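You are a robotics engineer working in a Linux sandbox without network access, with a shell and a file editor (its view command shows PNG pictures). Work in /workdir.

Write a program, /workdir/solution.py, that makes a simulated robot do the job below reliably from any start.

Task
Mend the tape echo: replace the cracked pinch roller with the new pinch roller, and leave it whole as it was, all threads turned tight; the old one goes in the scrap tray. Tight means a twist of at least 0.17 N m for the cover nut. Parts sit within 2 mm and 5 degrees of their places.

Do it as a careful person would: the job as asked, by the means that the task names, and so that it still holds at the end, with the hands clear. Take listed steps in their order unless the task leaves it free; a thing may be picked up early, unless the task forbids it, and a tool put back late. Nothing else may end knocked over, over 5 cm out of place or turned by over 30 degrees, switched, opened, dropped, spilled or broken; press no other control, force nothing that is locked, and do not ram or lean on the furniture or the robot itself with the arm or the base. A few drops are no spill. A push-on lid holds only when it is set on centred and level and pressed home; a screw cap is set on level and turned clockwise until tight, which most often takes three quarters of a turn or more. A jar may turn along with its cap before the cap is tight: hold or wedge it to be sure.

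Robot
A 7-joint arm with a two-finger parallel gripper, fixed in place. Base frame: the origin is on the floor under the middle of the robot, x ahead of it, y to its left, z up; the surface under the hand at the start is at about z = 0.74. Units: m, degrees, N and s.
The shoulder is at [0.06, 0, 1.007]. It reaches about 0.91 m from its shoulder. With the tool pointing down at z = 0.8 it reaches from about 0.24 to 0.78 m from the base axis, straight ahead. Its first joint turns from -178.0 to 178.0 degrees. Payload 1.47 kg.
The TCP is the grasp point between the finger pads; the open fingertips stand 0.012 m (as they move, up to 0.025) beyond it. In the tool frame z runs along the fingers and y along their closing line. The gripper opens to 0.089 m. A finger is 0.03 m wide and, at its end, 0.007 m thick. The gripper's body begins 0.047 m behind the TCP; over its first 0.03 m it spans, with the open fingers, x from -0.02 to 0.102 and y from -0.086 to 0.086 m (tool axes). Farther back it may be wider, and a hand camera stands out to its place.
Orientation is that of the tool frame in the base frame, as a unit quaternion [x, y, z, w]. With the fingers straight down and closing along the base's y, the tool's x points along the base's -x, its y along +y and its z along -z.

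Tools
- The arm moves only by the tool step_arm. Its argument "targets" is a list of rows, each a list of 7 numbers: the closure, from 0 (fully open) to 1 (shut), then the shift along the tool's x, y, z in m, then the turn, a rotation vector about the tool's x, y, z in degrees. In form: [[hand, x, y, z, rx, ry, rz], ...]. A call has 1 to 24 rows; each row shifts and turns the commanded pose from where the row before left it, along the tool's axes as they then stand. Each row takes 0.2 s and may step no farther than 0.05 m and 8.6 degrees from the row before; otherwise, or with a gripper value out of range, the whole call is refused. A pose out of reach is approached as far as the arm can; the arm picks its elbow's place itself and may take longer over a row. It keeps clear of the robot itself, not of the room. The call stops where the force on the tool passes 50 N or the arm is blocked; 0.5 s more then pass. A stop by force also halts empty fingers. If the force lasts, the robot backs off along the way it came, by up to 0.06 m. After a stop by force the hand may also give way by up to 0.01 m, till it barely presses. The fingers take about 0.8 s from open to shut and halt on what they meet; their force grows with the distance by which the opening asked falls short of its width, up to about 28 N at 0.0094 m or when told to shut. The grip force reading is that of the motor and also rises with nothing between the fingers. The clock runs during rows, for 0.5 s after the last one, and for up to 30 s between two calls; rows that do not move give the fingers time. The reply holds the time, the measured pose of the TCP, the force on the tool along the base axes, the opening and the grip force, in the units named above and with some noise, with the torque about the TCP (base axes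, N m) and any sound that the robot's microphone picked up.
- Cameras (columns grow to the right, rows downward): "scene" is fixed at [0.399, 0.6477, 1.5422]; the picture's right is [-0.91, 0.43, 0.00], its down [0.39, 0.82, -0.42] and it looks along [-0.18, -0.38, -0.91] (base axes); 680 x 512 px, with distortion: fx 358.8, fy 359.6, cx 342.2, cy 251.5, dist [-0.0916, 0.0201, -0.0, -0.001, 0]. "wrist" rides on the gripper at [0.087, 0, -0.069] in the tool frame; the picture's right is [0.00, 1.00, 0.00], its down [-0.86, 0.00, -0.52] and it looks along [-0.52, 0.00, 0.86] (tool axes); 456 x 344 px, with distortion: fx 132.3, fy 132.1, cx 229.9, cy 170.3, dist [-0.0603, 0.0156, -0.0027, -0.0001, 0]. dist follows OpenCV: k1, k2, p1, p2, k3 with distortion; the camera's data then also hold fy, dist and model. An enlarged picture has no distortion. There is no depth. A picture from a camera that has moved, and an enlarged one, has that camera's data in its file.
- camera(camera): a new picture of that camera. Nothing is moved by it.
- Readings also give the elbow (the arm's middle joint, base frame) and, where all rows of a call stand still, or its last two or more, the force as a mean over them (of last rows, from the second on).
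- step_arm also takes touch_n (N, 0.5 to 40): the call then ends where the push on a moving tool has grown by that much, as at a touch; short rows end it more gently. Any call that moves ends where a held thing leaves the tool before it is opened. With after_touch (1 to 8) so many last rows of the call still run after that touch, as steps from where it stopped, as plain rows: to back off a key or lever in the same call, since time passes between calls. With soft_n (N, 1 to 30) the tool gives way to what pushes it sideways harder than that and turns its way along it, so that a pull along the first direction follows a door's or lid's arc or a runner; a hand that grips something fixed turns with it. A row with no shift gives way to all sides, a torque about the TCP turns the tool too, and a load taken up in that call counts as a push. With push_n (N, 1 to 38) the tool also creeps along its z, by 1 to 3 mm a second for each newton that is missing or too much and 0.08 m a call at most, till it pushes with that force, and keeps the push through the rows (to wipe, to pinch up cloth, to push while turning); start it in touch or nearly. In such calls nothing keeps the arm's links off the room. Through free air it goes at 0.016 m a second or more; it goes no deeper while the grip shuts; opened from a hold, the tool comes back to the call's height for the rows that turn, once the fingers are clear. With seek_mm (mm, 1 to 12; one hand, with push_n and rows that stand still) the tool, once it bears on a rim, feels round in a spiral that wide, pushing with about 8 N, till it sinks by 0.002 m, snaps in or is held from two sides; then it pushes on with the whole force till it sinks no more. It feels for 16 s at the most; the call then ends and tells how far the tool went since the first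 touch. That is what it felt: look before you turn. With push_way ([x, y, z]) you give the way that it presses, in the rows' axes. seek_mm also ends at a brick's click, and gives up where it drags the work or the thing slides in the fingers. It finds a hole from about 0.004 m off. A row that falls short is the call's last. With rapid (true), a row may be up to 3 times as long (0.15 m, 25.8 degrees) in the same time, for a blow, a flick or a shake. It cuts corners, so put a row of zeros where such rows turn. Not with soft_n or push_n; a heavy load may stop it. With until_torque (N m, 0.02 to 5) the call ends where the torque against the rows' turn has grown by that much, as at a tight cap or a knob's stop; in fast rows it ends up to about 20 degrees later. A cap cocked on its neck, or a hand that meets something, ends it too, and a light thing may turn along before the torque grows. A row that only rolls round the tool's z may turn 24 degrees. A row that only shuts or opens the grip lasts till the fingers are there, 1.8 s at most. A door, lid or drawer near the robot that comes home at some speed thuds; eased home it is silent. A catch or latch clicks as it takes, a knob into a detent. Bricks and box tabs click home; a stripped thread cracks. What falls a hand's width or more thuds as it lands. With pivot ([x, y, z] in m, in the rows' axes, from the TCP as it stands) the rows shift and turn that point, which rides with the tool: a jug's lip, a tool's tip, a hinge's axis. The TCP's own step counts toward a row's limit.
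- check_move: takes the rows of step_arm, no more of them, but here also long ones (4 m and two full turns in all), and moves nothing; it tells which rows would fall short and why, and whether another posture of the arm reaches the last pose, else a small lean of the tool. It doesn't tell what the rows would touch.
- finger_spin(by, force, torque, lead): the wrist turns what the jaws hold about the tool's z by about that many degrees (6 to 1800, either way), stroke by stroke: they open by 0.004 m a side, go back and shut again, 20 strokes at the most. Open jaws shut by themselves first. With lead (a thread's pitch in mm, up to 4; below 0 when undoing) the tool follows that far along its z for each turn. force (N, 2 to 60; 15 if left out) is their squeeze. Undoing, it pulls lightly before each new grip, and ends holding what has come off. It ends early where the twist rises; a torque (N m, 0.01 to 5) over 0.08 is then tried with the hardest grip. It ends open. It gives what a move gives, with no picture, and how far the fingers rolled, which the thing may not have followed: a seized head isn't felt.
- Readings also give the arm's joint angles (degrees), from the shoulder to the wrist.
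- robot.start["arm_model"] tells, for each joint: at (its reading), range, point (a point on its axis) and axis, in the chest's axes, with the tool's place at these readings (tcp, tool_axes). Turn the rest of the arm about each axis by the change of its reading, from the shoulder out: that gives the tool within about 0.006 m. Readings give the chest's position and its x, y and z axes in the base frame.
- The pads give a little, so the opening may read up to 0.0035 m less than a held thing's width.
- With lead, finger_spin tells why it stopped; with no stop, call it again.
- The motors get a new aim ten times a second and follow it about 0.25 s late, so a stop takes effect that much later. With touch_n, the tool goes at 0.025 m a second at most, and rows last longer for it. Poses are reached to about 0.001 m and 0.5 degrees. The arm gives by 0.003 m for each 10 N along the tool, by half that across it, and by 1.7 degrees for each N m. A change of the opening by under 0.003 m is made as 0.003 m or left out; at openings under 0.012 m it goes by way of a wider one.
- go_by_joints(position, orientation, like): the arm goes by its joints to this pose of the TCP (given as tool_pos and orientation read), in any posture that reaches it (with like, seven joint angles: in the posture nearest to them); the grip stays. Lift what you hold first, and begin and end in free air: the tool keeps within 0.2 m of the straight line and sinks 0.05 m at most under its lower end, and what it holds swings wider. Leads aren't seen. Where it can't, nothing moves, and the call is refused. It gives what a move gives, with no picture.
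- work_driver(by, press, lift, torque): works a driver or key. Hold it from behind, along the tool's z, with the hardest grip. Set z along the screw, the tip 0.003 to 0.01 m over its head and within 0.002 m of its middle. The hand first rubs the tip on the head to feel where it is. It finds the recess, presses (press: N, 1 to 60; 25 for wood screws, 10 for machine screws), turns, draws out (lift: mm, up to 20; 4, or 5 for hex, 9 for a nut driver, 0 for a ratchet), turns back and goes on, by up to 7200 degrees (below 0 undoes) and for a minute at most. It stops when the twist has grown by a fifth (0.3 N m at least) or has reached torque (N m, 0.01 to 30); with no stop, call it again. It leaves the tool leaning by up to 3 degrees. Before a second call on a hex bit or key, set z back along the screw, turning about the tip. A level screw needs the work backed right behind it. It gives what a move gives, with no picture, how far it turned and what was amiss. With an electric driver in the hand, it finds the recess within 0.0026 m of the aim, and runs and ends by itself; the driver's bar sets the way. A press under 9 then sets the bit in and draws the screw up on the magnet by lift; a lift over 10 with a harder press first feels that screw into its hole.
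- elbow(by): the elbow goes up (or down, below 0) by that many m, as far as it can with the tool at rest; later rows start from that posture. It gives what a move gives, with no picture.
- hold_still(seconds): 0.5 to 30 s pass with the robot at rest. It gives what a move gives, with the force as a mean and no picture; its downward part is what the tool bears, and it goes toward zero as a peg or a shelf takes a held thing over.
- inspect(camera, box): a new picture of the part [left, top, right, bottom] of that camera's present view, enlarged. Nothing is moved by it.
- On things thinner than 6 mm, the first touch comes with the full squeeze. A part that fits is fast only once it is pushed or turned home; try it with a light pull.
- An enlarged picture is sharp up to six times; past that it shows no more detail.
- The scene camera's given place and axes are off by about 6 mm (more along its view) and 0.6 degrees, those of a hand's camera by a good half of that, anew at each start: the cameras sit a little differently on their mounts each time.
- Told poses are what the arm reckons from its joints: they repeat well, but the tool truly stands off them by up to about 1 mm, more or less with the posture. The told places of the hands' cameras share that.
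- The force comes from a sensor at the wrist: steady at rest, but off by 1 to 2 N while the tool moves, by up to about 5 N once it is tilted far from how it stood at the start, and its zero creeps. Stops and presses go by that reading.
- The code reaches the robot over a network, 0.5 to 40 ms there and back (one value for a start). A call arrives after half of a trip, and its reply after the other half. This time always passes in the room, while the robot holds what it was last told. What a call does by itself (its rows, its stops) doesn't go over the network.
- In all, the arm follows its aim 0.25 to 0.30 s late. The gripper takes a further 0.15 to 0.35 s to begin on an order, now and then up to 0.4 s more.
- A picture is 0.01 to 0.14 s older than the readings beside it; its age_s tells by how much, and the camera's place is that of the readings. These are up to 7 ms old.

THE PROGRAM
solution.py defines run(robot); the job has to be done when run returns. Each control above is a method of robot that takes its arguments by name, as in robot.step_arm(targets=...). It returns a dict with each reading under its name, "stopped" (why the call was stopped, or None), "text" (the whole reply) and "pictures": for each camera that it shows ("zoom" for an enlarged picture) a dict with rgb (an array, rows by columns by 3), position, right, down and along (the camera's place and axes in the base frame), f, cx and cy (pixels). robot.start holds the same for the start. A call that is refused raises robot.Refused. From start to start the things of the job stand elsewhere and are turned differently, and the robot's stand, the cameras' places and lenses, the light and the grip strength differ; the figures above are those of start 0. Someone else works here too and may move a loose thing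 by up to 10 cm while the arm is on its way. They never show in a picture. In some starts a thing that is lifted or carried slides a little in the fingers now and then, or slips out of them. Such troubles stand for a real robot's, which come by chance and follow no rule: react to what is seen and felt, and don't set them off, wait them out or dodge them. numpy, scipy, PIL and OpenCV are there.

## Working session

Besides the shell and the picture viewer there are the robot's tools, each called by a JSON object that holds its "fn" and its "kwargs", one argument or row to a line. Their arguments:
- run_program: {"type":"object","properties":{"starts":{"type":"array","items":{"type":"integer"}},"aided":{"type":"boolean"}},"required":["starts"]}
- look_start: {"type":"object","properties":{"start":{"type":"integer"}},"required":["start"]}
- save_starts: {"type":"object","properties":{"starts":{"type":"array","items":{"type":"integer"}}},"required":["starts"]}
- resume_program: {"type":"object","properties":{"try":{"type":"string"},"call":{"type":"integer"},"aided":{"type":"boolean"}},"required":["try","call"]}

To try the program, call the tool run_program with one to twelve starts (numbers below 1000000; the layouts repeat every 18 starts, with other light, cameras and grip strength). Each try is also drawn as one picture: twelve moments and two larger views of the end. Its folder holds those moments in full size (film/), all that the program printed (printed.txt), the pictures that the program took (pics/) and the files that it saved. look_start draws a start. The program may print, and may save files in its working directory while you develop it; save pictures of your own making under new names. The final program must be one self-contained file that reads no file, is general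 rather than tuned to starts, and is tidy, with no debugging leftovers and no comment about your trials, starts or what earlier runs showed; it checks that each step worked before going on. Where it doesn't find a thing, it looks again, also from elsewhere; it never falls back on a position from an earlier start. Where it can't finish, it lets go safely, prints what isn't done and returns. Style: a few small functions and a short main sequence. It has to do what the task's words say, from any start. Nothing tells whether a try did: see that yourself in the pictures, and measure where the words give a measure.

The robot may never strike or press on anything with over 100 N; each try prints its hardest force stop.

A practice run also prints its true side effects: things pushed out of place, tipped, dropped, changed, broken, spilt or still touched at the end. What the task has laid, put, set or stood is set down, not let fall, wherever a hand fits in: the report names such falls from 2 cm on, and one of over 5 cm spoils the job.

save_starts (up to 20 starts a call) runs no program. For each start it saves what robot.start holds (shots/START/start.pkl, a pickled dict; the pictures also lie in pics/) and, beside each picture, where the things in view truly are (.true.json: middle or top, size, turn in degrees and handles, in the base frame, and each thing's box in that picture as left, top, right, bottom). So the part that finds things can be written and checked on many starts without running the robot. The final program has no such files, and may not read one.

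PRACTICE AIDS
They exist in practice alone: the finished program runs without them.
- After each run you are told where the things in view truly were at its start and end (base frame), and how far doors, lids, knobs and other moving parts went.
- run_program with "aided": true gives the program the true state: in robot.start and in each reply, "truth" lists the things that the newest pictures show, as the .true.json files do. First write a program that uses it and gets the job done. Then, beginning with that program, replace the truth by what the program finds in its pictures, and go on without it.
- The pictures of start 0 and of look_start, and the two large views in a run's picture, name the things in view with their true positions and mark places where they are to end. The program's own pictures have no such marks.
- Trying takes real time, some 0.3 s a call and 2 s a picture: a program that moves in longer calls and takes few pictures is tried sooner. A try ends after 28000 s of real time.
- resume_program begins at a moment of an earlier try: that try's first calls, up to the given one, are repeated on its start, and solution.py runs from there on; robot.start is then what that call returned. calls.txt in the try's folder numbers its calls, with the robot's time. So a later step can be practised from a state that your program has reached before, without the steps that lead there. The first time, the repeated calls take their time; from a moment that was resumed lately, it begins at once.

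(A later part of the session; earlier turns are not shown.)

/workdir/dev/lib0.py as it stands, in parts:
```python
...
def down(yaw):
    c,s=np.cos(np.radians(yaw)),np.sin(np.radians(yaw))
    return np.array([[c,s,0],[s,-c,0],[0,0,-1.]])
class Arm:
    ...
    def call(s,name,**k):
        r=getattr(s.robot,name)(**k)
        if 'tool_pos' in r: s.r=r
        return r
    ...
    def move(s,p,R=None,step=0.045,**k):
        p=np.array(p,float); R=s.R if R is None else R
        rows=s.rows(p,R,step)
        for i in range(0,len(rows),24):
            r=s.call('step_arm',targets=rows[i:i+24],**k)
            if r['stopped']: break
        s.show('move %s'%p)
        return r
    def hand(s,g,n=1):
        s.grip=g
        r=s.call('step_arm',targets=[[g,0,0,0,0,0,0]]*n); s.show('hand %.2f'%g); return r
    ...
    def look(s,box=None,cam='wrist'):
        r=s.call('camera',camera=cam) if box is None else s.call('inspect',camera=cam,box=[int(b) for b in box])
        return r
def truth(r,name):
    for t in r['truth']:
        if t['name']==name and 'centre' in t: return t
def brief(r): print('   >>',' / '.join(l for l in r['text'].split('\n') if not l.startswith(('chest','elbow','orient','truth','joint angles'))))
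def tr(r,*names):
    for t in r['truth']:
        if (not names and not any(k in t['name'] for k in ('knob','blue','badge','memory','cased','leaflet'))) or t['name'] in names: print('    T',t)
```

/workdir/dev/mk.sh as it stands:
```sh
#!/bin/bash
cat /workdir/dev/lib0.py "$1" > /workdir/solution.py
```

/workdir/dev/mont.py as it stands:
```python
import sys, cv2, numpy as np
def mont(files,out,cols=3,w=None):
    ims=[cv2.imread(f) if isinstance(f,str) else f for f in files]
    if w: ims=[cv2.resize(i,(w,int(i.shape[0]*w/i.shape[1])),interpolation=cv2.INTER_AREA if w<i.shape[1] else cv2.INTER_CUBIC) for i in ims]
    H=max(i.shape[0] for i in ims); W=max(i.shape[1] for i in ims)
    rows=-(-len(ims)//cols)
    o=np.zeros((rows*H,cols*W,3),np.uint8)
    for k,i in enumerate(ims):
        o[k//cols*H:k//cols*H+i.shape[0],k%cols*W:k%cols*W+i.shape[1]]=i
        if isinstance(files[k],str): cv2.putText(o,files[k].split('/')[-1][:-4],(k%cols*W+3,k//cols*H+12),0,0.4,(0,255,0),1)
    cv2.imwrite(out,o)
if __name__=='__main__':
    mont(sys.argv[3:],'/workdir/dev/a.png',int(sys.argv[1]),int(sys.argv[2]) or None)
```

{"fn": "resume_program", "kwargs": {
  "try": "004_start0",
  "call": 20,
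  "aided": true
}}

```text
start 0: the program ran to its end; ended at 268 s after 30 calls; force stops 0; side effects: none; picture: runs/005_start0/film.png
truly, at the start (base frame, m): tape echo middle [0.463, 0.444, 0.8], turned -78.0 degrees; new pinch roller middle [0.248, 0.506, 0.747], turned -134.0 degrees; head cover middle [0.428, 0.437, 0.827], turned -78.0 degrees; cover nut middle [0.428, 0.437, 0.855], turned -78.0 degrees; scrap tray top [0.251, 0.636, 0.744], turned 86.0 degrees; tape echo time knob middle [0.375, 0.425, 0.778], turned to 135.0 degrees (shut 0.0, open 270.0); tape echo repeat knob middle [0.384, 0.384, 0.778], turned to 135.0 degrees (shut 0.0, open 270.0); tape echo mix knob middle [0.393, 0.343, 0.778], turned to 135.0 degrees (shut 0.0, open 270.0); scrap tray middle [0.251, 0.636, 0.753], turned 86.0 degrees
truly, at the end (base frame, m): tape echo middle [0.463, 0.444, 0.8], turned -78.0 degrees; new pinch roller middle [0.248, 0.506, 0.747], turned -134.0 degrees; head cover middle [0.4, 0.682, 0.768], turned -24.0 degrees; roller cap middle [0.433, 0.387, 0.836], turned -78.0 degrees; cover nut middle [0.3, 0.401, 0.747], turned -79.0 degrees; cracked pinch roller middle [0.433, 0.387, 0.823], turned -78.0 degrees; scrap tray top [0.247, 0.636, 0.744], turned 87.0 degrees; tape echo repeat knob middle [0.384, 0.384, 0.778], turned to 135.0 degrees (shut 0.0, open 270.0); tape echo mix knob middle [0.393, 0.343, 0.778], turned to 135.0 degrees (shut 0.0, open 270.0); tape echo time knob middle [0.375, 0.425, 0.778], turned to 135.0 degrees (shut 0.0, open 270.0); memory stick pack middle [0.626, 0.251, 0.748], turned 39.0 degrees; badge tin middle [0.555, 0.18, 0.749], turned -33.0 degrees; cased cassette middle [0.727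, 0.333, 0.775], turned 45.0 degrees; blue card box left front ear middle [0.624, 0.128, 0.741], turned to -0.0 degrees (shut 90.0, open 0.0); blue card box left side middle [0.696, 0.2, 0.741], turned to 0.0 degrees (shut 90.0, open 0.0); scrap tray middle [0.247, 0.636, 0.753], turned 87.0 degrees
truly, parts that move: tape echo time knob turns from 0 (shut) to 270 (open) degrees: 135 at the start, 135 to 135 on the way, 135 at the end; tape echo repeat knob turns from 0 (shut) to 270 (open) degrees: 135 at the start, 135 to 135 on the way, 135 at the end; tape echo mix knob turns from 0 (shut) to 270 (open) degrees: 135 at the start, 135 to 135 on the way, 135 at the end; blue card box left side turns from 90 (shut) to 0 (open) degrees: 0 at the start, 0 to 0 on the way, 0 at the end; blue card box left front ear turns from 90 (shut) to 0 (open) degrees: -0 at the start, -0 to -0 on the way, -0 at the end; blue card box left back ear turns from 90 (shut) to 0 (open) degrees: 0 at the start, 0 to 0 on the way, 0 at the end
026], 'yaw': 87.0, 'tilt': 0, 'foot_top_z': [0.74, 0.766]}
    T {'name': 'tape echo', 'centre': [0.463, 0.444, 0.8], 'size': [0.25, 0.165, 0.121], 'yaw': -78.0, 'tilt': 0, 'foot_top_z': [0.74, 0.861]}
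    T {'name': 'new pinch roller', 'centre': [0.248, 0.506, 0.747], 'size': [0.023, 0.023, 0.014], 'yaw': -134.0, 'tilt': 0, 'foot_top_z': [0.74, 0.754]}
    T {'name': 'head cover', 'centre': [0.4, 0.682, 0.768], 'size': [0.17, 0.056, 0.042], 'yaw': -24.0, 'tilt': 90, 'foot_top_z': [0.74, 0.796]}
    T {'name': 'roller cap', 'centre': [0.433, 0.387, 0.836], 'size': [0.019, 0.019, 0.011], 'yaw': -78.0, 'tilt': 0, 'foot_top_z': [0.831, 0.842]}
    T {'name': 'cover nut', 'centre': [0.3, 0.401, 0.747], 'size': [0.024, 0.024, 0.014], 'yaw': -79.0, 'tilt': 0, 'foot_top_z': [0.74, 0.754]}
    T {'name': 'cracked pinch roller', 'centre': [0.433, 0.387, 0.823], 'size': [0.023, 0.023, 0.014], 'yaw': -78.0, 'tilt': 0, 'foot_top_z': [0.816, 0.83]}
    T {'name': 'scrap tray', 'top': [0.247, 0.636, 0.744], 'size': [0.092, 0.076], 'yaw': 87.0}
    T {'name': 'scrap tray', 'centre': [0.247, 0.636, 0.753], 'size': [0.1, 0.085, 0.026], 'yaw': 87.0, 'tilt': 0, 'foot_top_z': [0.74, 0.766]}
move [0.44  0.377 0.88 ] | t 267.7 p [0.4398, 0.3765, 0.8798] yaw 101.8 F [0.5, 0.3, -0.6] M [-0.06, 0.07, 0.02] w 0.0805 gf 0.1 j [19.6, 19.6, 27.7, 109.1, -11.4, 54.0, -49.1]  
    T {'name': 'tape echo', 'centre': [0.463, 0.444, 0.8], 'size': [0.25, 0.165, 0.121], 'yaw': -78.0, 'tilt': 0, 'foot_top_z': [0.74, 0.861]}
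    T {'name': 'new pinch roller', 'centre': [0.248, 0.506, 0.747], 'size': [0.023, 0.023, 0.014], 'yaw': -134.0, 'tilt': 0, 'foot_top_z': [0.74, 0.754]}
    T {'name': 'head cover', 'centre': [0.4, 0.682, 0.768], 'size': [0.17, 0.056, 0.042], 'yaw': -24.0, 'tilt': 90, 'foot_top_z': [0.74, 0.796]}
    T {'name': 'roller cap', 'centre': [0.433, 0.387, 0.836], 'size': [0.019, 0.019, 0.011], 'yaw': -78.0, 'tilt': 0, 'foot_top_z': [0.831, 0.842]}
    T {'name': 'cover nut', 'centre': [0.3, 0.401, 0.747], 'size': [0.024, 0.024, 0.014], 'yaw': -79.0, 'tilt': 0, 'foot_top_z': [0.74, 0.754]}
    T {'name': 'cracked pinch roller', 'centre': [0.433, 0.387, 0.823], 'size': [0.023, 0.023, 0.014], 'yaw': -78.0, 'tilt': 0, 'foot_top_z': [0.816, 0.83]}
    T {'name': 'scrap tray', 'top': [0.247, 0.636, 0.744], 'size': [0.092, 0.076], 'yaw': 87.0}
    T {'name': 'scrap tray', 'centre': [0.247, 0.636, 0.753], 'size': [0.1, 0.085, 0.026], 'yaw': 87.0, 'tilt': 0, 'foot_top_z': [0.74, 0.766]}
```

```bash
cd /workdir; grep -v "^    T" runs/005_start0/printed.txt | cut -c1-260; grep "head cover" runs/005_start0/printed.txt | head -3; ls runs/005_start0/pics/*.png;  python3 dev/mont.py 3 600 $(ls runs/005_start0/pics/*.png | tail -9 )
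```

```text
move [0.4287 0.4367 0.9293] | t 235.2 p [0.4297, 0.4366, 0.9286] yaw -126.2 F [0.0, 0.3, -0.7] M [-0.05, 0.0, 0.01] w 0.024 gf 28.0 j [9.6, 32.0, 50.7, 92.1, -24.8, 70.0, -168.3]  
move [0.4297 0.4366 0.9286] | t 237.8 p [0.4292, 0.4362, 0.929] yaw 160.1 F [0.3, 0.4, -0.6] M [-0.06, 0.04, 0.01] w 0.024 gf 27.3 j [18.4, 25.9, 38.1, 94.8, -17.2, 65.5, -99.1]  
move [0.4292 0.4362 0.929 ] | t 240.0 p [0.4294, 0.4366, 0.929] yaw 102.3 F [0.5, 0.0, -0.5] M [-0.01, 0.09, 0.0] w 0.024 gf 28.0 j [25.7, 23.7, 28.8, 95.2, -12.5, 64.2, -44.3]  
move [0.3  0.4  0.92] | t 241.2 p [0.2995, 0.3996, 0.9195] yaw 101.8 F [0.4, 0.1, -1.0] M [-0.03, 0.06, 0.0] w 0.024 gf 27.7 j [25.2, 2.8, 34.3, 122.5, -2.0, 55.2, -41.2]  
move [0.3  0.4  0.78] | t 242.5 p [0.2998, 0.4019, 0.78] yaw 101.8 F [0.1, 0.1, -0.7] M [-0.02, 0.02, 0.01] w 0.024 gf 28.2 j [29.6, 20.3, 29.3, 128.5, -17.4, 34.8, -30.1]  
move [0.3   0.4   0.755] | t 244.6 p [0.3004, 0.4005, 0.7698] yaw 101.8 F [0.8, 0.3, 0.3] M [-0.04, 0.14, 0.0] w 0.024 gf 27.7 j [30.1, 21.7, 28.4, 128.7, -18.7, 33.4, -29.3] STOP stopped in row 8: the force on the tool changed by as much as was asked; the com
hand 0.55 | t 246.0 p [0.3004, 0.4005, 0.7697] yaw 102.3 F [0.4, 0.2, 0.0] M [-0.04, 0.06, 0.0] w 0.04 gf 0.1 j [30.0, 21.7, 28.5, 128.7, -18.8, 33.4, -29.7]  
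move [0.3  0.4  0.93] | t 247.4 p [0.2999, 0.3999, 0.9307] yaw 101.9 F [0.5, -0.2, 0.0] M [0.01, 0.07, 0.0] w 0.04 gf 0.0 j [24.0, 1.9, 35.3, 121.3, -1.2, 57.1, -41.9]  
hand 0.10 | t 248.9 p [0.2993, 0.4003, 0.9299] yaw 101.8 F [0.1, -0.1, -0.2] M [0.0, 0.02, 0.01] w 0.0799 gf 0.1 j [24.1, 2.0, 35.3, 121.4, -1.2, 56.9, -41.8]  
move [0.428 0.437 0.92 ] | t 250.1 p [0.4289, 0.4374, 0.9196] yaw 101.9 F [0.4, 1.0, -0.6] M [-0.13, 0.06, 0.01] w 0.0799 gf 0.0 j [24.6, 24.7, 30.0, 95.8, -13.2, 63.2, -43.5]  
move [0.428 0.437 0.85 ] | t 251.2 p [0.4281, 0.4367, 0.8503] yaw 102.1 F [0.5, 0.1, -0.5] M [-0.02, 0.1, 0.01] w 0.0799 gf 0.1 j [26.0, 29.3, 28.0, 101.1, -17.1, 53.7, -41.0]  
hand 1.00 | t 253.1 p [0.4282, 0.4366, 0.8507] yaw 102.1 F [0.3, -0.1, 0.4] M [-0.14, 0.09, -0.01] w 0.0559 gf 27.8 j [26.0, 29.2, 28.0, 101.2, -17.1, 53.7, -41.0]  
move [0.428 0.437 0.87 ] | t 254.5 p [0.4283, 0.4374, 0.8701] yaw 102.1 F [0.2, 0.1, -0.7] M [-0.02, 0.03, 0.01] w 0.0559 gf 28.0 j [25.4, 27.8, 28.8, 99.8, -15.6, 56.4, -42.1]  
move [0.428 0.437 0.93 ] | t 255.7 p [0.4279, 0.4368, 0.93] yaw 102.1 F [-0.2, 0.2, -1.1] M [-0.04, -0.02, 0.01] w 0.0559 gf 27.6 j [24.6, 23.8, 30.2, 95.4, -12.9, 64.4, -43.8]  
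move [0.365 0.615 0.93 ] | t 258.1 p [0.3664, 0.6151, 0.931] yaw 134.7 F [0.2, -0.2, -1.0] M [0.02, 0.03, 0.01] w 0.0559 gf 28.2 j [49.9, 53.9, 31.7, 47.1, -25.2, 83.8, -62.1]  
move [0.365 0.615 0.795] | t 260.0 p [0.367, 0.6203, 0.8212] yaw 134.8 F [0.2, 4.0, 28.7] M [-0.84, 0.29, -0.16] w 0.0605 gf 28.2 j [48.0, 58.3, 30.0, 58.3, -27.1, 68.8, -59.8]  
move [0.365 0.615 0.775] | t 261.1 p [0.3675, 0.6208, 0.8207] yaw 134.8 F [0.5, -0.3, 1.5] M [-0.06, 0.12, 0.01] w 0.0605 gf 27.5 j [48.1, 58.3, 29.8, 58.2, -27.0, 68.8, -59.9] STOP stopped in row 3: the force on the tool changed by as much as was asked; the c
hand 0.10 | t 263.0 p [0.3664, 0.6214, 0.8206] yaw 134.9 F [0.4, 0.6, -0.1] M [-0.02, 0.02, 0.02] w 0.0805 gf 0.2 j [48.2, 58.3, 29.8, 58.2, -27.0, 68.8, -59.8]  
move [0.365 0.615 0.95 ] | t 264.1 p [0.3657, 0.6136, 0.9487] yaw 135.0 F [0.4, 0.3, -0.9] M [-0.07, 0.06, 0.01] w 0.0805 gf 0.2 j [51.4, 54.1, 30.5, 43.2, -24.1, 87.1, -63.2]  
move [0.428 0.437 0.92 ] | t 266.5 p [0.4281, 0.4388, 0.9205] yaw 102.2 F [0.2, 0.3, 0.2] M [-0.05, 0.04, 0.01] w 0.0805 gf 0.1 j [25.5, 24.2, 29.0, 96.2, -12.5, 62.6, -44.2]  
move [0.44  0.377 0.88 ] | t 267.7 p [0.4398, 0.3765, 0.8798] yaw 101.8 F [0.5, 0.3, -0.6] M [-0.06, 0.07, 0.02] w 0.0805 gf 0.1 j [19.6, 19.6, 27.7, 109.1, -11.4, 54.0, -49.1]  
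    T {'name': 'head cover', 'centre': [0.428, 0.437, 0.906], 'size': [0.17, 0.056, 0.042], 'yaw': -78.0, 'tilt': 0, 'foot_top_z': [0.885, 0.928]}
    T {'name': 'head cover', 'centre': [0.428, 0.437, 0.907], 'size': [0.17, 0.056, 0.042], 'yaw': -78.0, 'tilt': 0, 'foot_top_z': [0.885, 0.928]}
    T {'name': 'head cover', 'centre': [0.4, 0.682, 0.768], 'size': [0.17, 0.056, 0.042], 'yaw': -24.0, 'tilt': 90, 'foot_top_z': [0.74, 0.796]}
runs/005_start0/pics/033_zoom.png
runs/005_start0/pics/038_zoom.png
runs/005_start0/pics/042_zoom.png
runs/005_start0/pics/046_zoom.png
runs/005_start0/pics/049_zoom.png
runs/005_start0/pics/050_scene.png
runs/005_start0/pics/057_zoom.png
runs/005_start0/pics/058_scene.png
runs/005_start0/pics/060_zoom.png
```

View /workdir/dev/a.png

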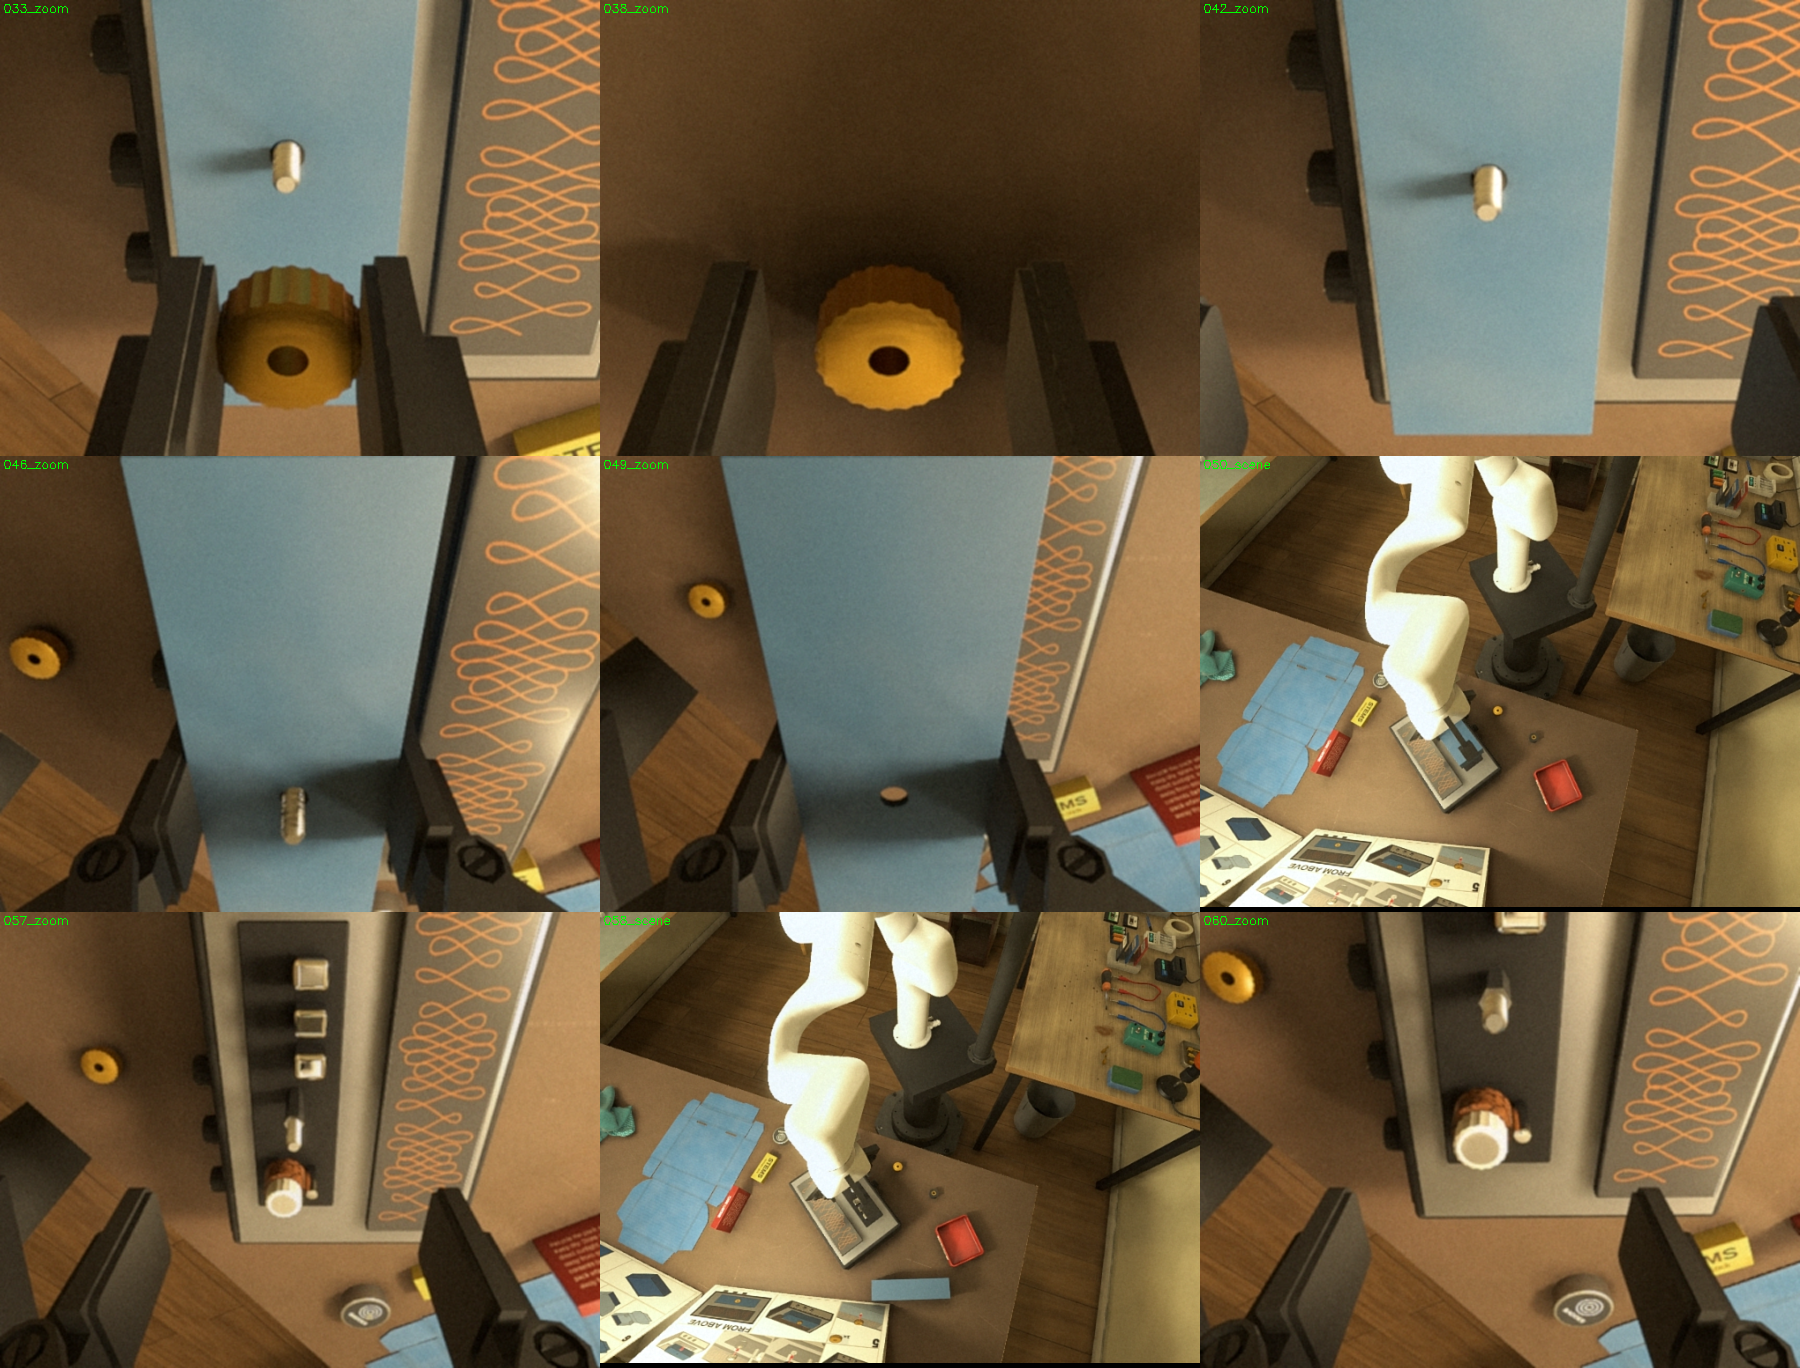

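```bash
cd /workdir; tail -3 runs/005_start0/calls.txt; cat >> dev/lib0.py <<'E'
def cam_of(a):
    R=a.R; return a.p+R@np.array([0.087,0,-0.069]), R@np.array([0,1,0.]),R@np.array([-0.8563,0,-0.5164]),R@np.array([-0.5164,0,0.8563])
def zoom_at(a,P,k=5):
    c,r,d,al=cam_of(a); v=np.array(P)-c
    u=230+132.3*(v@r)/(v@al); w=170+132.3*(v@d)/(v@al)
    return a.look([u-228/k,w-172/k,u+228/k,w+172/k])
E
cat > dev/e4.py <<'E'
def run(robot):
    a=Arm(robot); a.call('hold_still',seconds=0.5); a.grip=0.1
    P=np.array([0.433,0.387,0.83])
    for yaw in (12,-78):
        a.move([0.433,0.387,0.90],down(yaw+45)); a.move([0.433,0.387,0.885],down(yaw))
        zoom_at(a,P,3); zoom_at(a,P,6)
    a.move([0.433,0.387,0.90],down(102))
    R=down(190); a.move([0.433,0.387,0.885],R); zoom_at(a,P,3); zoom_at(a,P,6)
    R=down(12); a.move([0.433,0.387,0.90],down(102));a.move([0.433,0.387,0.90],R)
    a.hand(0.62)
    a.move([0.433,0.387,0.87],R)
    a.move([0.433,0.387,0.8575],R,step=0.002,touch_n=3)
    zoom_at(a,P,2.5)
    a.hand(1.)
    zoom_at(a,P,5)
    for i in range(8):
        r=a.call('step_arm',targets=[[1,0,0,-0.002,0,0,0]]); brief(r)
    r=zoom_at(a,P,5); tr(r,'roller cap','cracked pinch roller','tape echo')
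E
dev/mk.sh dev/e4.py
```

```text
48 266.6 s camera
49 267.7 s step_arm
50 267.7 s inspect
```

{"fn": "resume_program", "kwargs": {
  "try": "005_start0",
  "call": 49,
  "aided": true
}}

```text
start 0: the program ran to its end; ended at 302 s after 30 calls; force stops 0; side effects: echo keeper is still touched; picture: runs/006_start0/film.png
truly, at the start (base frame, m): tape echo middle [0.463, 0.444, 0.8], turned -78.0 degrees; new pinch roller middle [0.248, 0.506, 0.747], turned -134.0 degrees; head cover middle [0.428, 0.437, 0.827], turned -78.0 degrees; cover nut middle [0.428, 0.437, 0.855], turned -78.0 degrees; scrap tray top [0.251, 0.636, 0.744], turned 86.0 degrees; tape echo time knob middle [0.375, 0.425, 0.778], turned to 135.0 degrees (shut 0.0, open 270.0); tape echo repeat knob middle [0.384, 0.384, 0.778], turned to 135.0 degrees (shut 0.0, open 270.0); tape echo mix knob middle [0.393, 0.343, 0.778], turned to 135.0 degrees (shut 0.0, open 270.0); scrap tray middle [0.251, 0.636, 0.753], turned 86.0 degrees
truly, at the end (base frame, m): tape echo middle [0.463, 0.444, 0.8], turned -78.0 degrees; new pinch roller middle [0.248, 0.506, 0.747], turned -134.0 degrees; head cover middle [0.4, 0.682, 0.768], turned -24.0 degrees; roller cap middle [0.433, 0.387, 0.852], turned -78.0 degrees; cover nut middle [0.3, 0.401, 0.747], turned -79.0 degrees; cracked pinch roller middle [0.433, 0.387, 0.823], turned -78.0 degrees; scrap tray top [0.247, 0.636, 0.744], turned 87.0 degrees; tape echo repeat knob middle [0.384, 0.384, 0.778], turned to 135.0 degrees (shut 0.0, open 270.0); tape echo mix knob middle [0.393, 0.343, 0.778], turned to 135.0 degrees (shut 0.0, open 270.0); tape echo time knob middle [0.375, 0.425, 0.778], turned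 to 135.0 degrees (shut 0.0, open 270.0); memory stick pack middle [0.626, 0.251, 0.748], turned 39.0 degrees; badge tin middle [0.555, 0.18, 0.749], turned -33.0 degrees; cased cassette middle [0.727, 0.333, 0.775], turned 45.0 degrees; scrap tray middle [0.247, 0.636, 0.753], turned 87.0 degrees; blue card box left front ear middle [0.624, 0.128, 0.741], turned to -0.0 degrees (shut 90.0, open 0.0); blue card box left side middle [0.696, 0.2, 0.741], turned to 0.0 degrees (shut 90.0, open 0.0)
truly, parts that move: tape echo time knob turns from 0 (shut) to 270 (open) degrees: 135 at the start, 135 to 135 on the way, 135 at the end; tape echo repeat knob turns from 0 (shut) to 270 (open) degrees: 135 at the start, 135 to 135 on the way, 135 at the end; tape echo mix knob turns from 0 (shut) to 270 (open) degrees: 135 at the start, 135 to 135 on the way, 135 at the end; blue card box left side turns from 90 (shut) to 0 (open) degrees: 0 at the start, 0 to 0 on the way, 0 at the end; blue card box left front ear turns from 90 (shut) to 0 (open) degrees: -0 at the start, -0 to -0 on the way, -0 at the end; blue card box left back ear turns from 90 (shut) to 0 (open) degrees: 0 at the start, 0 to 0 on the way, 0 at the end; blue card box left lid wing turns from 90 (shut) to 0 (open) degrees: 0 at the start, 0 to 0 on the way, 0 at the end
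7  0.8575] | t 294.6 p [0.4326, 0.3864, 0.856] yaw 12.1 F [0.2, 0.1, -0.4] M [-0.03, 0.02, 0.01] w 0.034 gf 0.3 j [31.2, 20.4, 16.0, 110.6, -7.2, 49.6, 38.9]  
hand 1.00 | t 296.0 p [0.4326, 0.3864, 0.8561] yaw 12.1 F [0.2, 0.0, -0.3] M [-0.03, 0.03, 0.01] w 0.0189 gf 28.1 j [31.2, 20.4, 16.0, 110.6, -7.2, 49.6, 38.9]  
   >> clock: 296.8 / tool_pos: [0.4326, 0.3864, 0.8562] / force: [1.4, 1.4, -4.8] / moment: [-0.02, 0.0, 0.01] / gripper_width: 0.0189 / grip_force: 28.3 / joints allow a turn about the tool's z of: [140.0, -240.0]
   >> clock: 297.6 / tool_pos: [0.4326, 0.3864, 0.8562] / force: [2.5, 2.7, -9.2] / moment: [0.01, -0.03, 0.01] / gripper_width: 0.0189 / grip_force: 27.5 / joints allow a turn about the tool's z of: [140.0, -240.0]
   >> clock: 298.3 / tool_pos: [0.4328, 0.3866, 0.8621] / force: [0.1, 0.1, -0.2] / moment: [-0.02, 0.03, 0.01] / gripper_width: 0.0189 / grip_force: 28.1 / joints allow a turn about the tool's z of: [140.0, -240.0] / heard: pop
   >> clock: 299.1 / tool_pos: [0.4332, 0.3864, 0.8647] / force: [0.4, 0.6, -0.6] / moment: [-0.09, 0.07, 0.01] / gripper_width: 0.0189 / grip_force: 28.1 / joints allow a turn about the tool's z of: [140.0, -240.0]
   >> clock: 299.8 / tool_pos: [0.433, 0.3866, 0.8667] / force: [0.7, 0.2, -0.3] / moment: [-0.04, 0.1, 0.01] / gripper_width: 0.0189 / grip_force: 28.3 / joints allow a turn about the tool's z of: [140.0, -240.0]
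   >> clock: 300.6 / tool_pos: [0.4329, 0.3866, 0.8691] / force: [0.4, 0.4, 0.2] / moment: [-0.08, 0.05, 0.01] / gripper_width: 0.0189 / grip_force: 27.9 / joints allow a turn about the tool's z of: [140.0, -240.0]
   >> clock: 301.4 / tool_pos: [0.4328, 0.3864, 0.8703] / force: [0.4, 0.0, 0.3] / moment: [-0.01, 0.06, 0.0] / gripper_width: 0.0189 / grip_force: 27.7 / joints allow a turn about the tool's z of: [140.0, -240.0]
   >> clock: 302.1 / tool_pos: [0.4328, 0.3865, 0.8721] / force: [0.7, 0.0, 0.0] / moment: [0.0, 0.1, 0.0] / gripper_width: 0.0189 / grip_force: 28.0 / joints allow a turn about the tool's z of: [140.0, -240.0]
    T {'name': 'tape echo', 'centre': [0.463, 0.444, 0.8], 'size': [0.25, 0.165, 0.121], 'yaw': -78.0, 'tilt': 0, 'foot_top_z': [0.74, 0.861]}
    T {'name': 'roller cap', 'centre': [0.433, 0.387, 0.852], 'size': [0.019, 0.019, 0.011], 'yaw': -78.0, 'tilt': 0, 'foot_top_z': [0.847, 0.858]}
    T {'name': 'cracked pinch roller', 'centre': [0.433, 0.387, 0.823], 'size': [0.023, 0.023, 0.014], 'yaw': -78.0, 'tilt': 0, 'foot_top_z': [0.816, 0.83]}
```

```bash
cd /workdir; tail -12 runs/006_start0/calls.txt; python3 dev/mont.py 3 560 $(ls runs/006_start0/pics/*.png | tail -9 )
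```

```text
68 294.6 s inspect
69 296.0 s step_arm
70 296.0 s inspect
71 296.8 s step_arm
72 297.6 s step_arm
73 298.3 s step_arm
74 299.1 s step_arm
75 299.8 s step_arm
76 300.6 s step_arm
77 301.4 s step_arm
78 302.1 s step_arm
79 302.1 s inspect
```

View /workdir/dev/a.png

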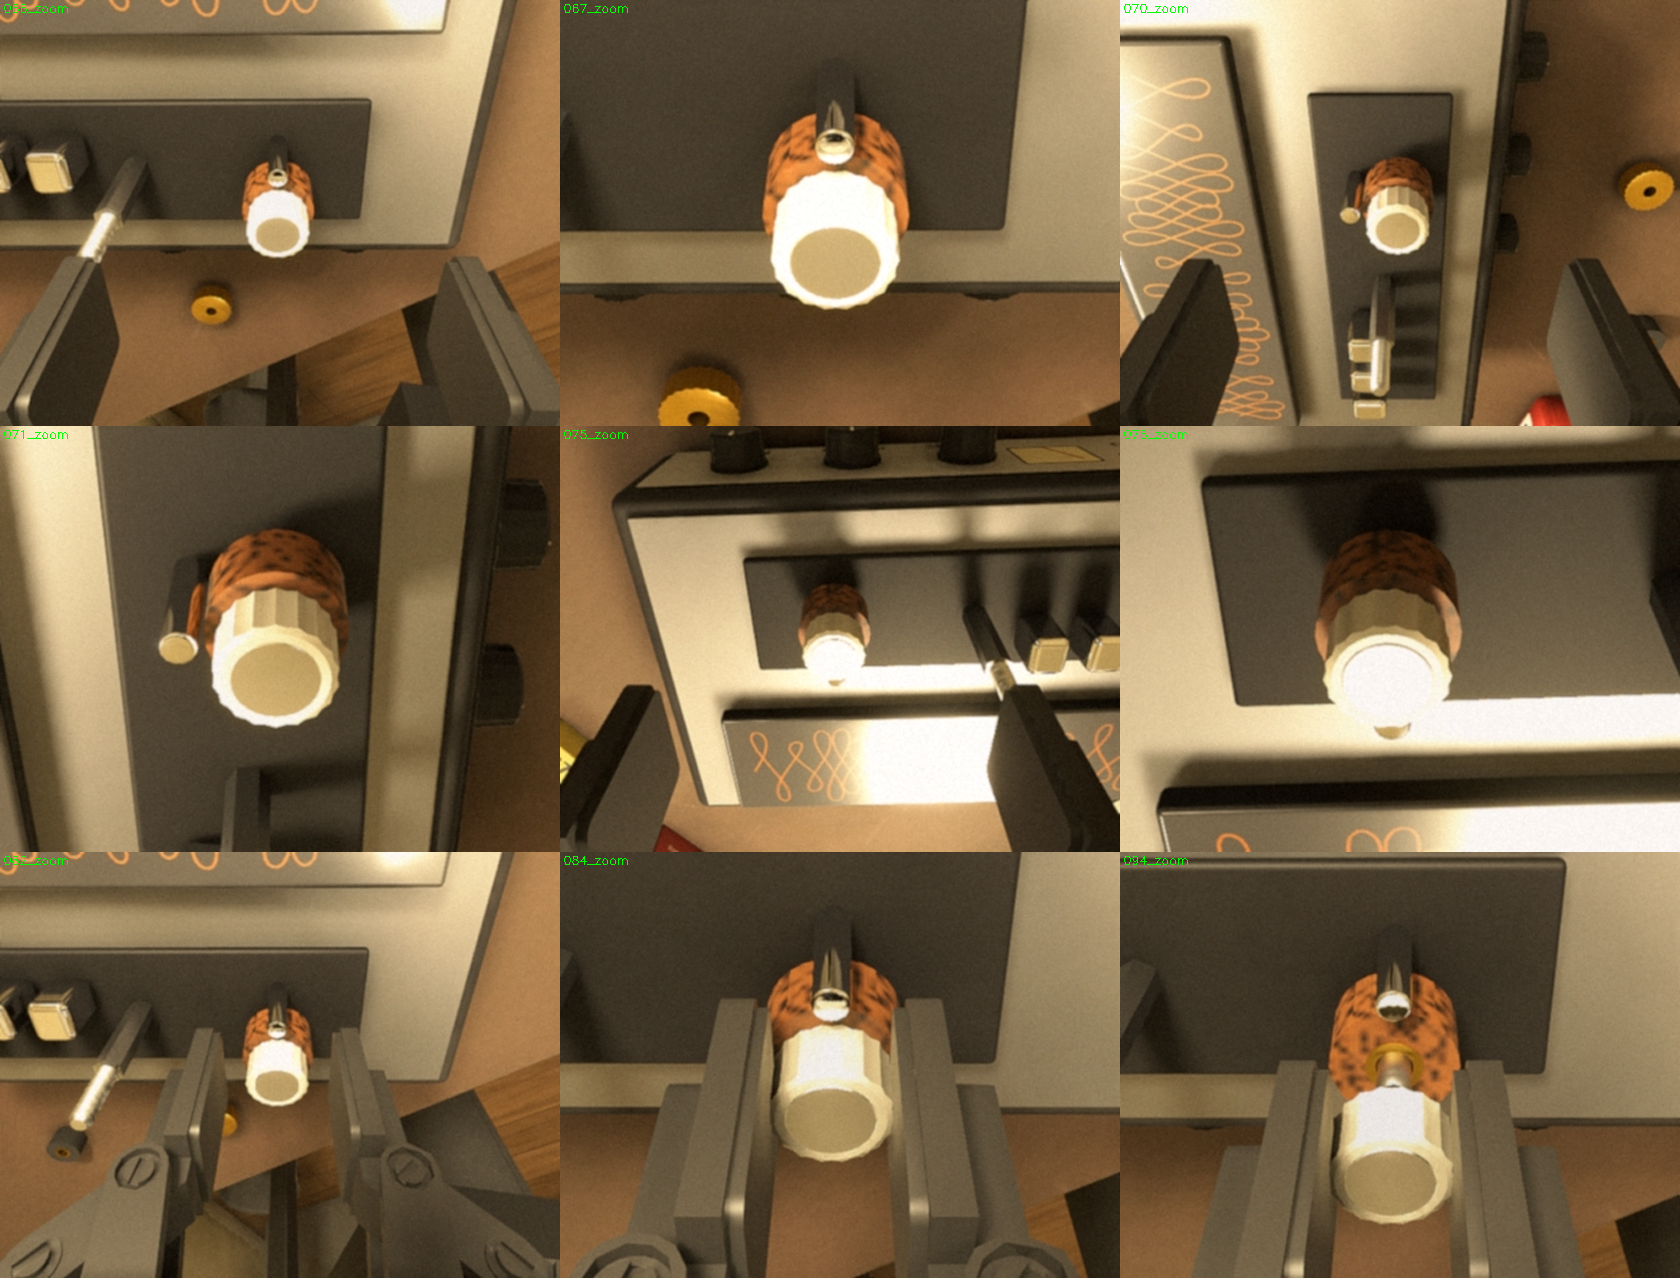

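```bash
cd /workdir; cat > dev/vis.py <<'E'
import json, cv2, numpy as np, glob
from scipy.spatial.transform import Rotation as Rot
np.set_printoptions(precision=4, suppress=True, linewidth=170)
def load(f):
    d=json.load(open(f[:-4]+'.json'))
    for k in ('position','right','down','along','dist'):
        if k in d: d[k]=np.array(d[k],float)
    d['rgb']=cv2.imread(f)[:,:,::-1].copy()
    return d
def project(p,P):
    v=(np.asarray(P)-p['position'])@np.array([p['right'],p['down'],p['along']]).T
    x,y=v[...,0]/v[...,2],v[...,1]/v[...,2]
    if 'dist' in p:
        k1,k2,p1,p2,k3=p['dist']; r=x*x+y*y; s=1+k1*r+k2*r*r+k3*r**3
        x,y=x*s+2*p1*x*y+p2*(r+2*x*x),y*s+p1*(r+2*y*y)+2*p2*x*y
    return np.stack([p['cx']+p['f']*x,p['cy']+p.get('fy',p['f'])*y],-1)
def ortho(p,c,yaw,z,half,res):
    hx,hy=(half,half) if np.isscalar(half) else half
    X,Y=np.meshgrid(np.arange(-hx,hx,res),-np.arange(-hy,hy,res))
    cs,sn=np.cos(np.radians(yaw)),np.sin(np.radians(yaw))
    P=np.stack([c[0]+cs*X-sn*Y,c[1]+sn*X+cs*Y,0*X+z],-1)
    uv=project(p,P).astype('f4')
    return cv2.remap(p['rgb'],uv[...,0],uv[...,1],cv2.INTER_LINEAR)
def grid(im,res,step=0.01):
    im=im.copy(); h,w=im.shape[:2]; n=step/res
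    o=im.copy()
    for i in range(-50,51):
        cv2.line(o,(int(round(w/2+i*n)),0),(int(round(w/2+i*n)),h),(0,255,0) if i%5 else (255,0,255),1)
        cv2.line(o,(0,int(round(h/2+i*n))),(w,int(round(h/2+i*n))),(0,255,0) if i%5 else (255,0,255),1)
    return cv2.addWeighted(im,.7,o,.3,0)
E
python3 - <<'E'
import sys; sys.path.insert(0,'dev')
from vis import *
from mont import mont
p=load('runs/002_start4/pics/003_zoom.png'); q=load('runs/005_start0/pics/057_zoom.png')
a=grid(ortho(p,(0.364,0.43),-49,0.806,(0.15,0.13),0.0004),0.0004)
b=grid(ortho(q,(0.428,0.437),-78,0.806,(0.15,0.13),0.0004),0.0004)
mont([a[:,:,::-1],b[:,:,::-1]],'dev/a.png',2)
E
```

```text
(no output)
```

View /workdir/dev/a.png

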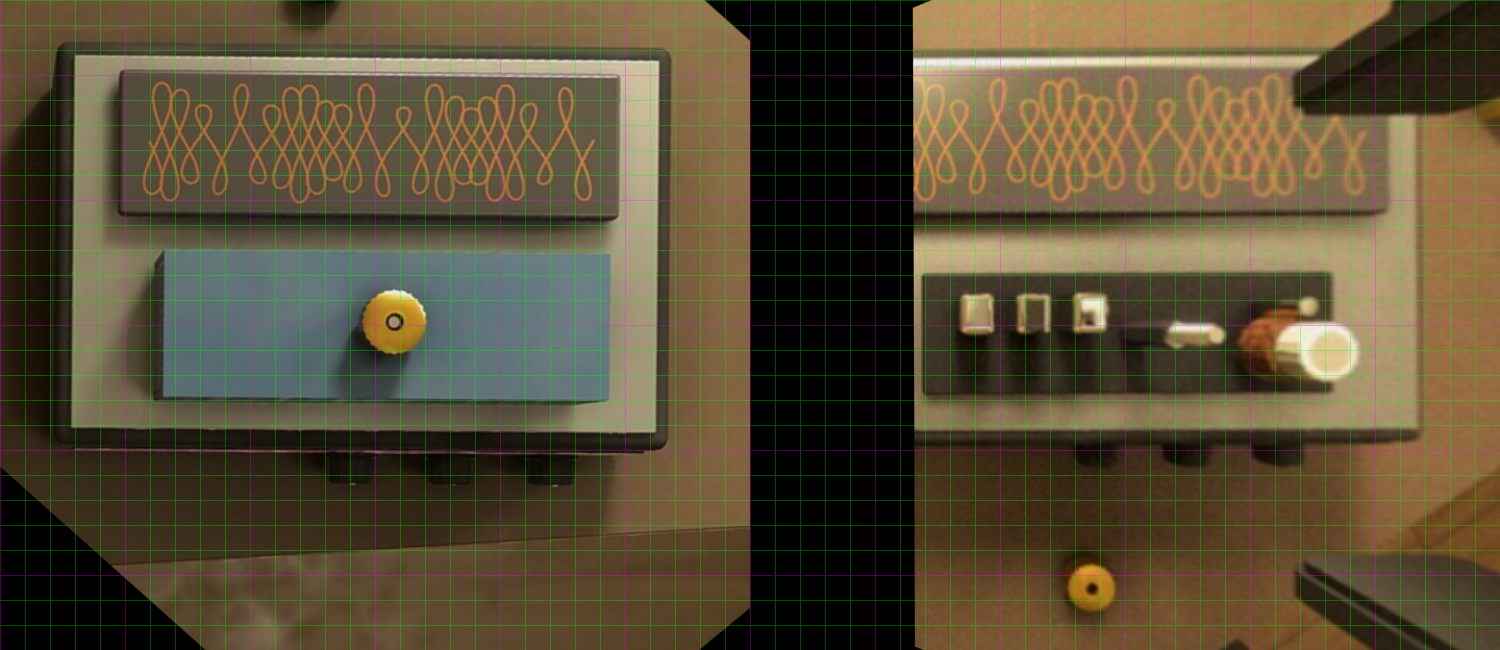

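```bash
cd /workdir; cat >> dev/lib0.py <<'E'
def T(a,name):
    r=a.call('hold_still',seconds=0.5)
    t=truth(r,name)
    return t
def fine(a,p,R,n=4,tol=0.0003):
    p=np.array(p,float)
    for i in range(n):
        rows=a.rows(p,R)+[[a.grip,0,0,0,0,0,0]]*2
        a.call('step_arm',targets=rows[-24:]) if len(rows)<=24 else a.move(p,R)
        e=a.p-p; print('   fine err mm',(e*1000).round(1),'deg',np.degrees(Rot.from_matrix(a.R.T@R).as_rotvec()).round(2))
        if np.linalg.norm(e[:2])<tol: break
def inhand(a,name,k=4):
    r=a.look([230-228/k,185-172/k,230+228/k,185+172/k]); t=truth(r,name)
    if t: print('   INHAND',name,(a.R.T@(np.array(t['centre'])-a.p)*1000).round(1),'tilt',t['tilt'],'yaw',t['yaw'],t['centre'],'w',a.r['gripper_width'])
    else: print('   INHAND',name,'not seen','w',a.r['gripper_width'])
    return t
def gw(w): return 1-w/0.0888
E
cat > dev/e5.py <<'E'
def run(robot):
    a=Arm(robot); a.grip=1.
    yaw=-78.; stud=np.array([0.428,0.437,0]); c,s=np.cos(np.radians(yaw)),np.sin(np.radians(yaw))
    E=lambda x,y,z: stud+np.array([c*x-s*y,s*x+c*y,z])
    Rc=down(yaw+180); Rr=down(yaw+90)
    def setdown(p,R,w):
        a.move(p+[0,0,0.008],R); r=a.move(p-[0,0,0.012],R,step=0.002,touch_n=2); a.hand(gw(w))
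    def pick(p,R,w,name,up=0.03):
        a.move([p[0],p[1],max(a.p[2],p[2]+0.03)],R); a.hand(gw(w)); fine(a,p+[0,0,0.018],R); a.move(p,R,step=0.003,touch_n=4); a.hand(1.)
        a.move(p+[0,0,0.012],R,step=0.002);a.move(p+[0,0,up],R); inhand(a,name)
    a.move(a.p+[0,0,0.02]); a.move(a.p,down(160)); a.move(a.p,Rc); inhand(a,'cover nut')
    a.move([0.30,0.40,0.91],Rc); setdown(np.array([0.30,0.40,0.769]),Rc,0.04); a.move(a.p+[0,0,0.15])
    pick(E(0,0,0.85),Rc,0.075,'head cover',0.07)
    a.move(E(0,0.07,0.92),Rc); setdown(E(0,0.07,0.858),Rc,0.075); a.move(E(0,0.07,0.93),Rc)
    r=a.look([130,100,330,250]); tr(r,'head cover')
    sp=E(0.05,-0.0055,0)
    pick(sp+[0,0,0.858],Rr,0.034,'roller cap',0.05)
    zoom_at(a,sp+[0,0,0.835],6)
    a.move(E(0.04,0.07,0.908),Rr); setdown(E(0.04,0.07,0.883),Rr,0.034); inhand(a,'roller cap'); a.move(E(0.04,0.07,0.92),Rr)
    pick(sp+[0,0,0.843],Rr,0.036,'cracked pinch roller',0.07)
    zoom_at(a,sp+[0,0,0.83],6)
    a.move([0.251,0.636,0.913],Rr); setdown(np.array([0.251,0.636,0.771]),Rr,0.036); inhand(a,'cracked pinch roller'); a.move(a.p+[0,0,0.08])
    pick(np.array([0.248,0.506,0.767]),down(100),0.04,'new pinch roller',0.14)
    a.move(sp+[0,0,0.907],Rr); fine(a,sp+[0,0,0.875],Rr); inhand(a,'new pinch roller')
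    r=a.move(sp+[0,0,0.838],Rr,step=0.002,touch_n=3); brief(r); inhand(a,'new pinch roller')
E
dev/mk.sh dev/e5.py
```

```text
(no output)
```

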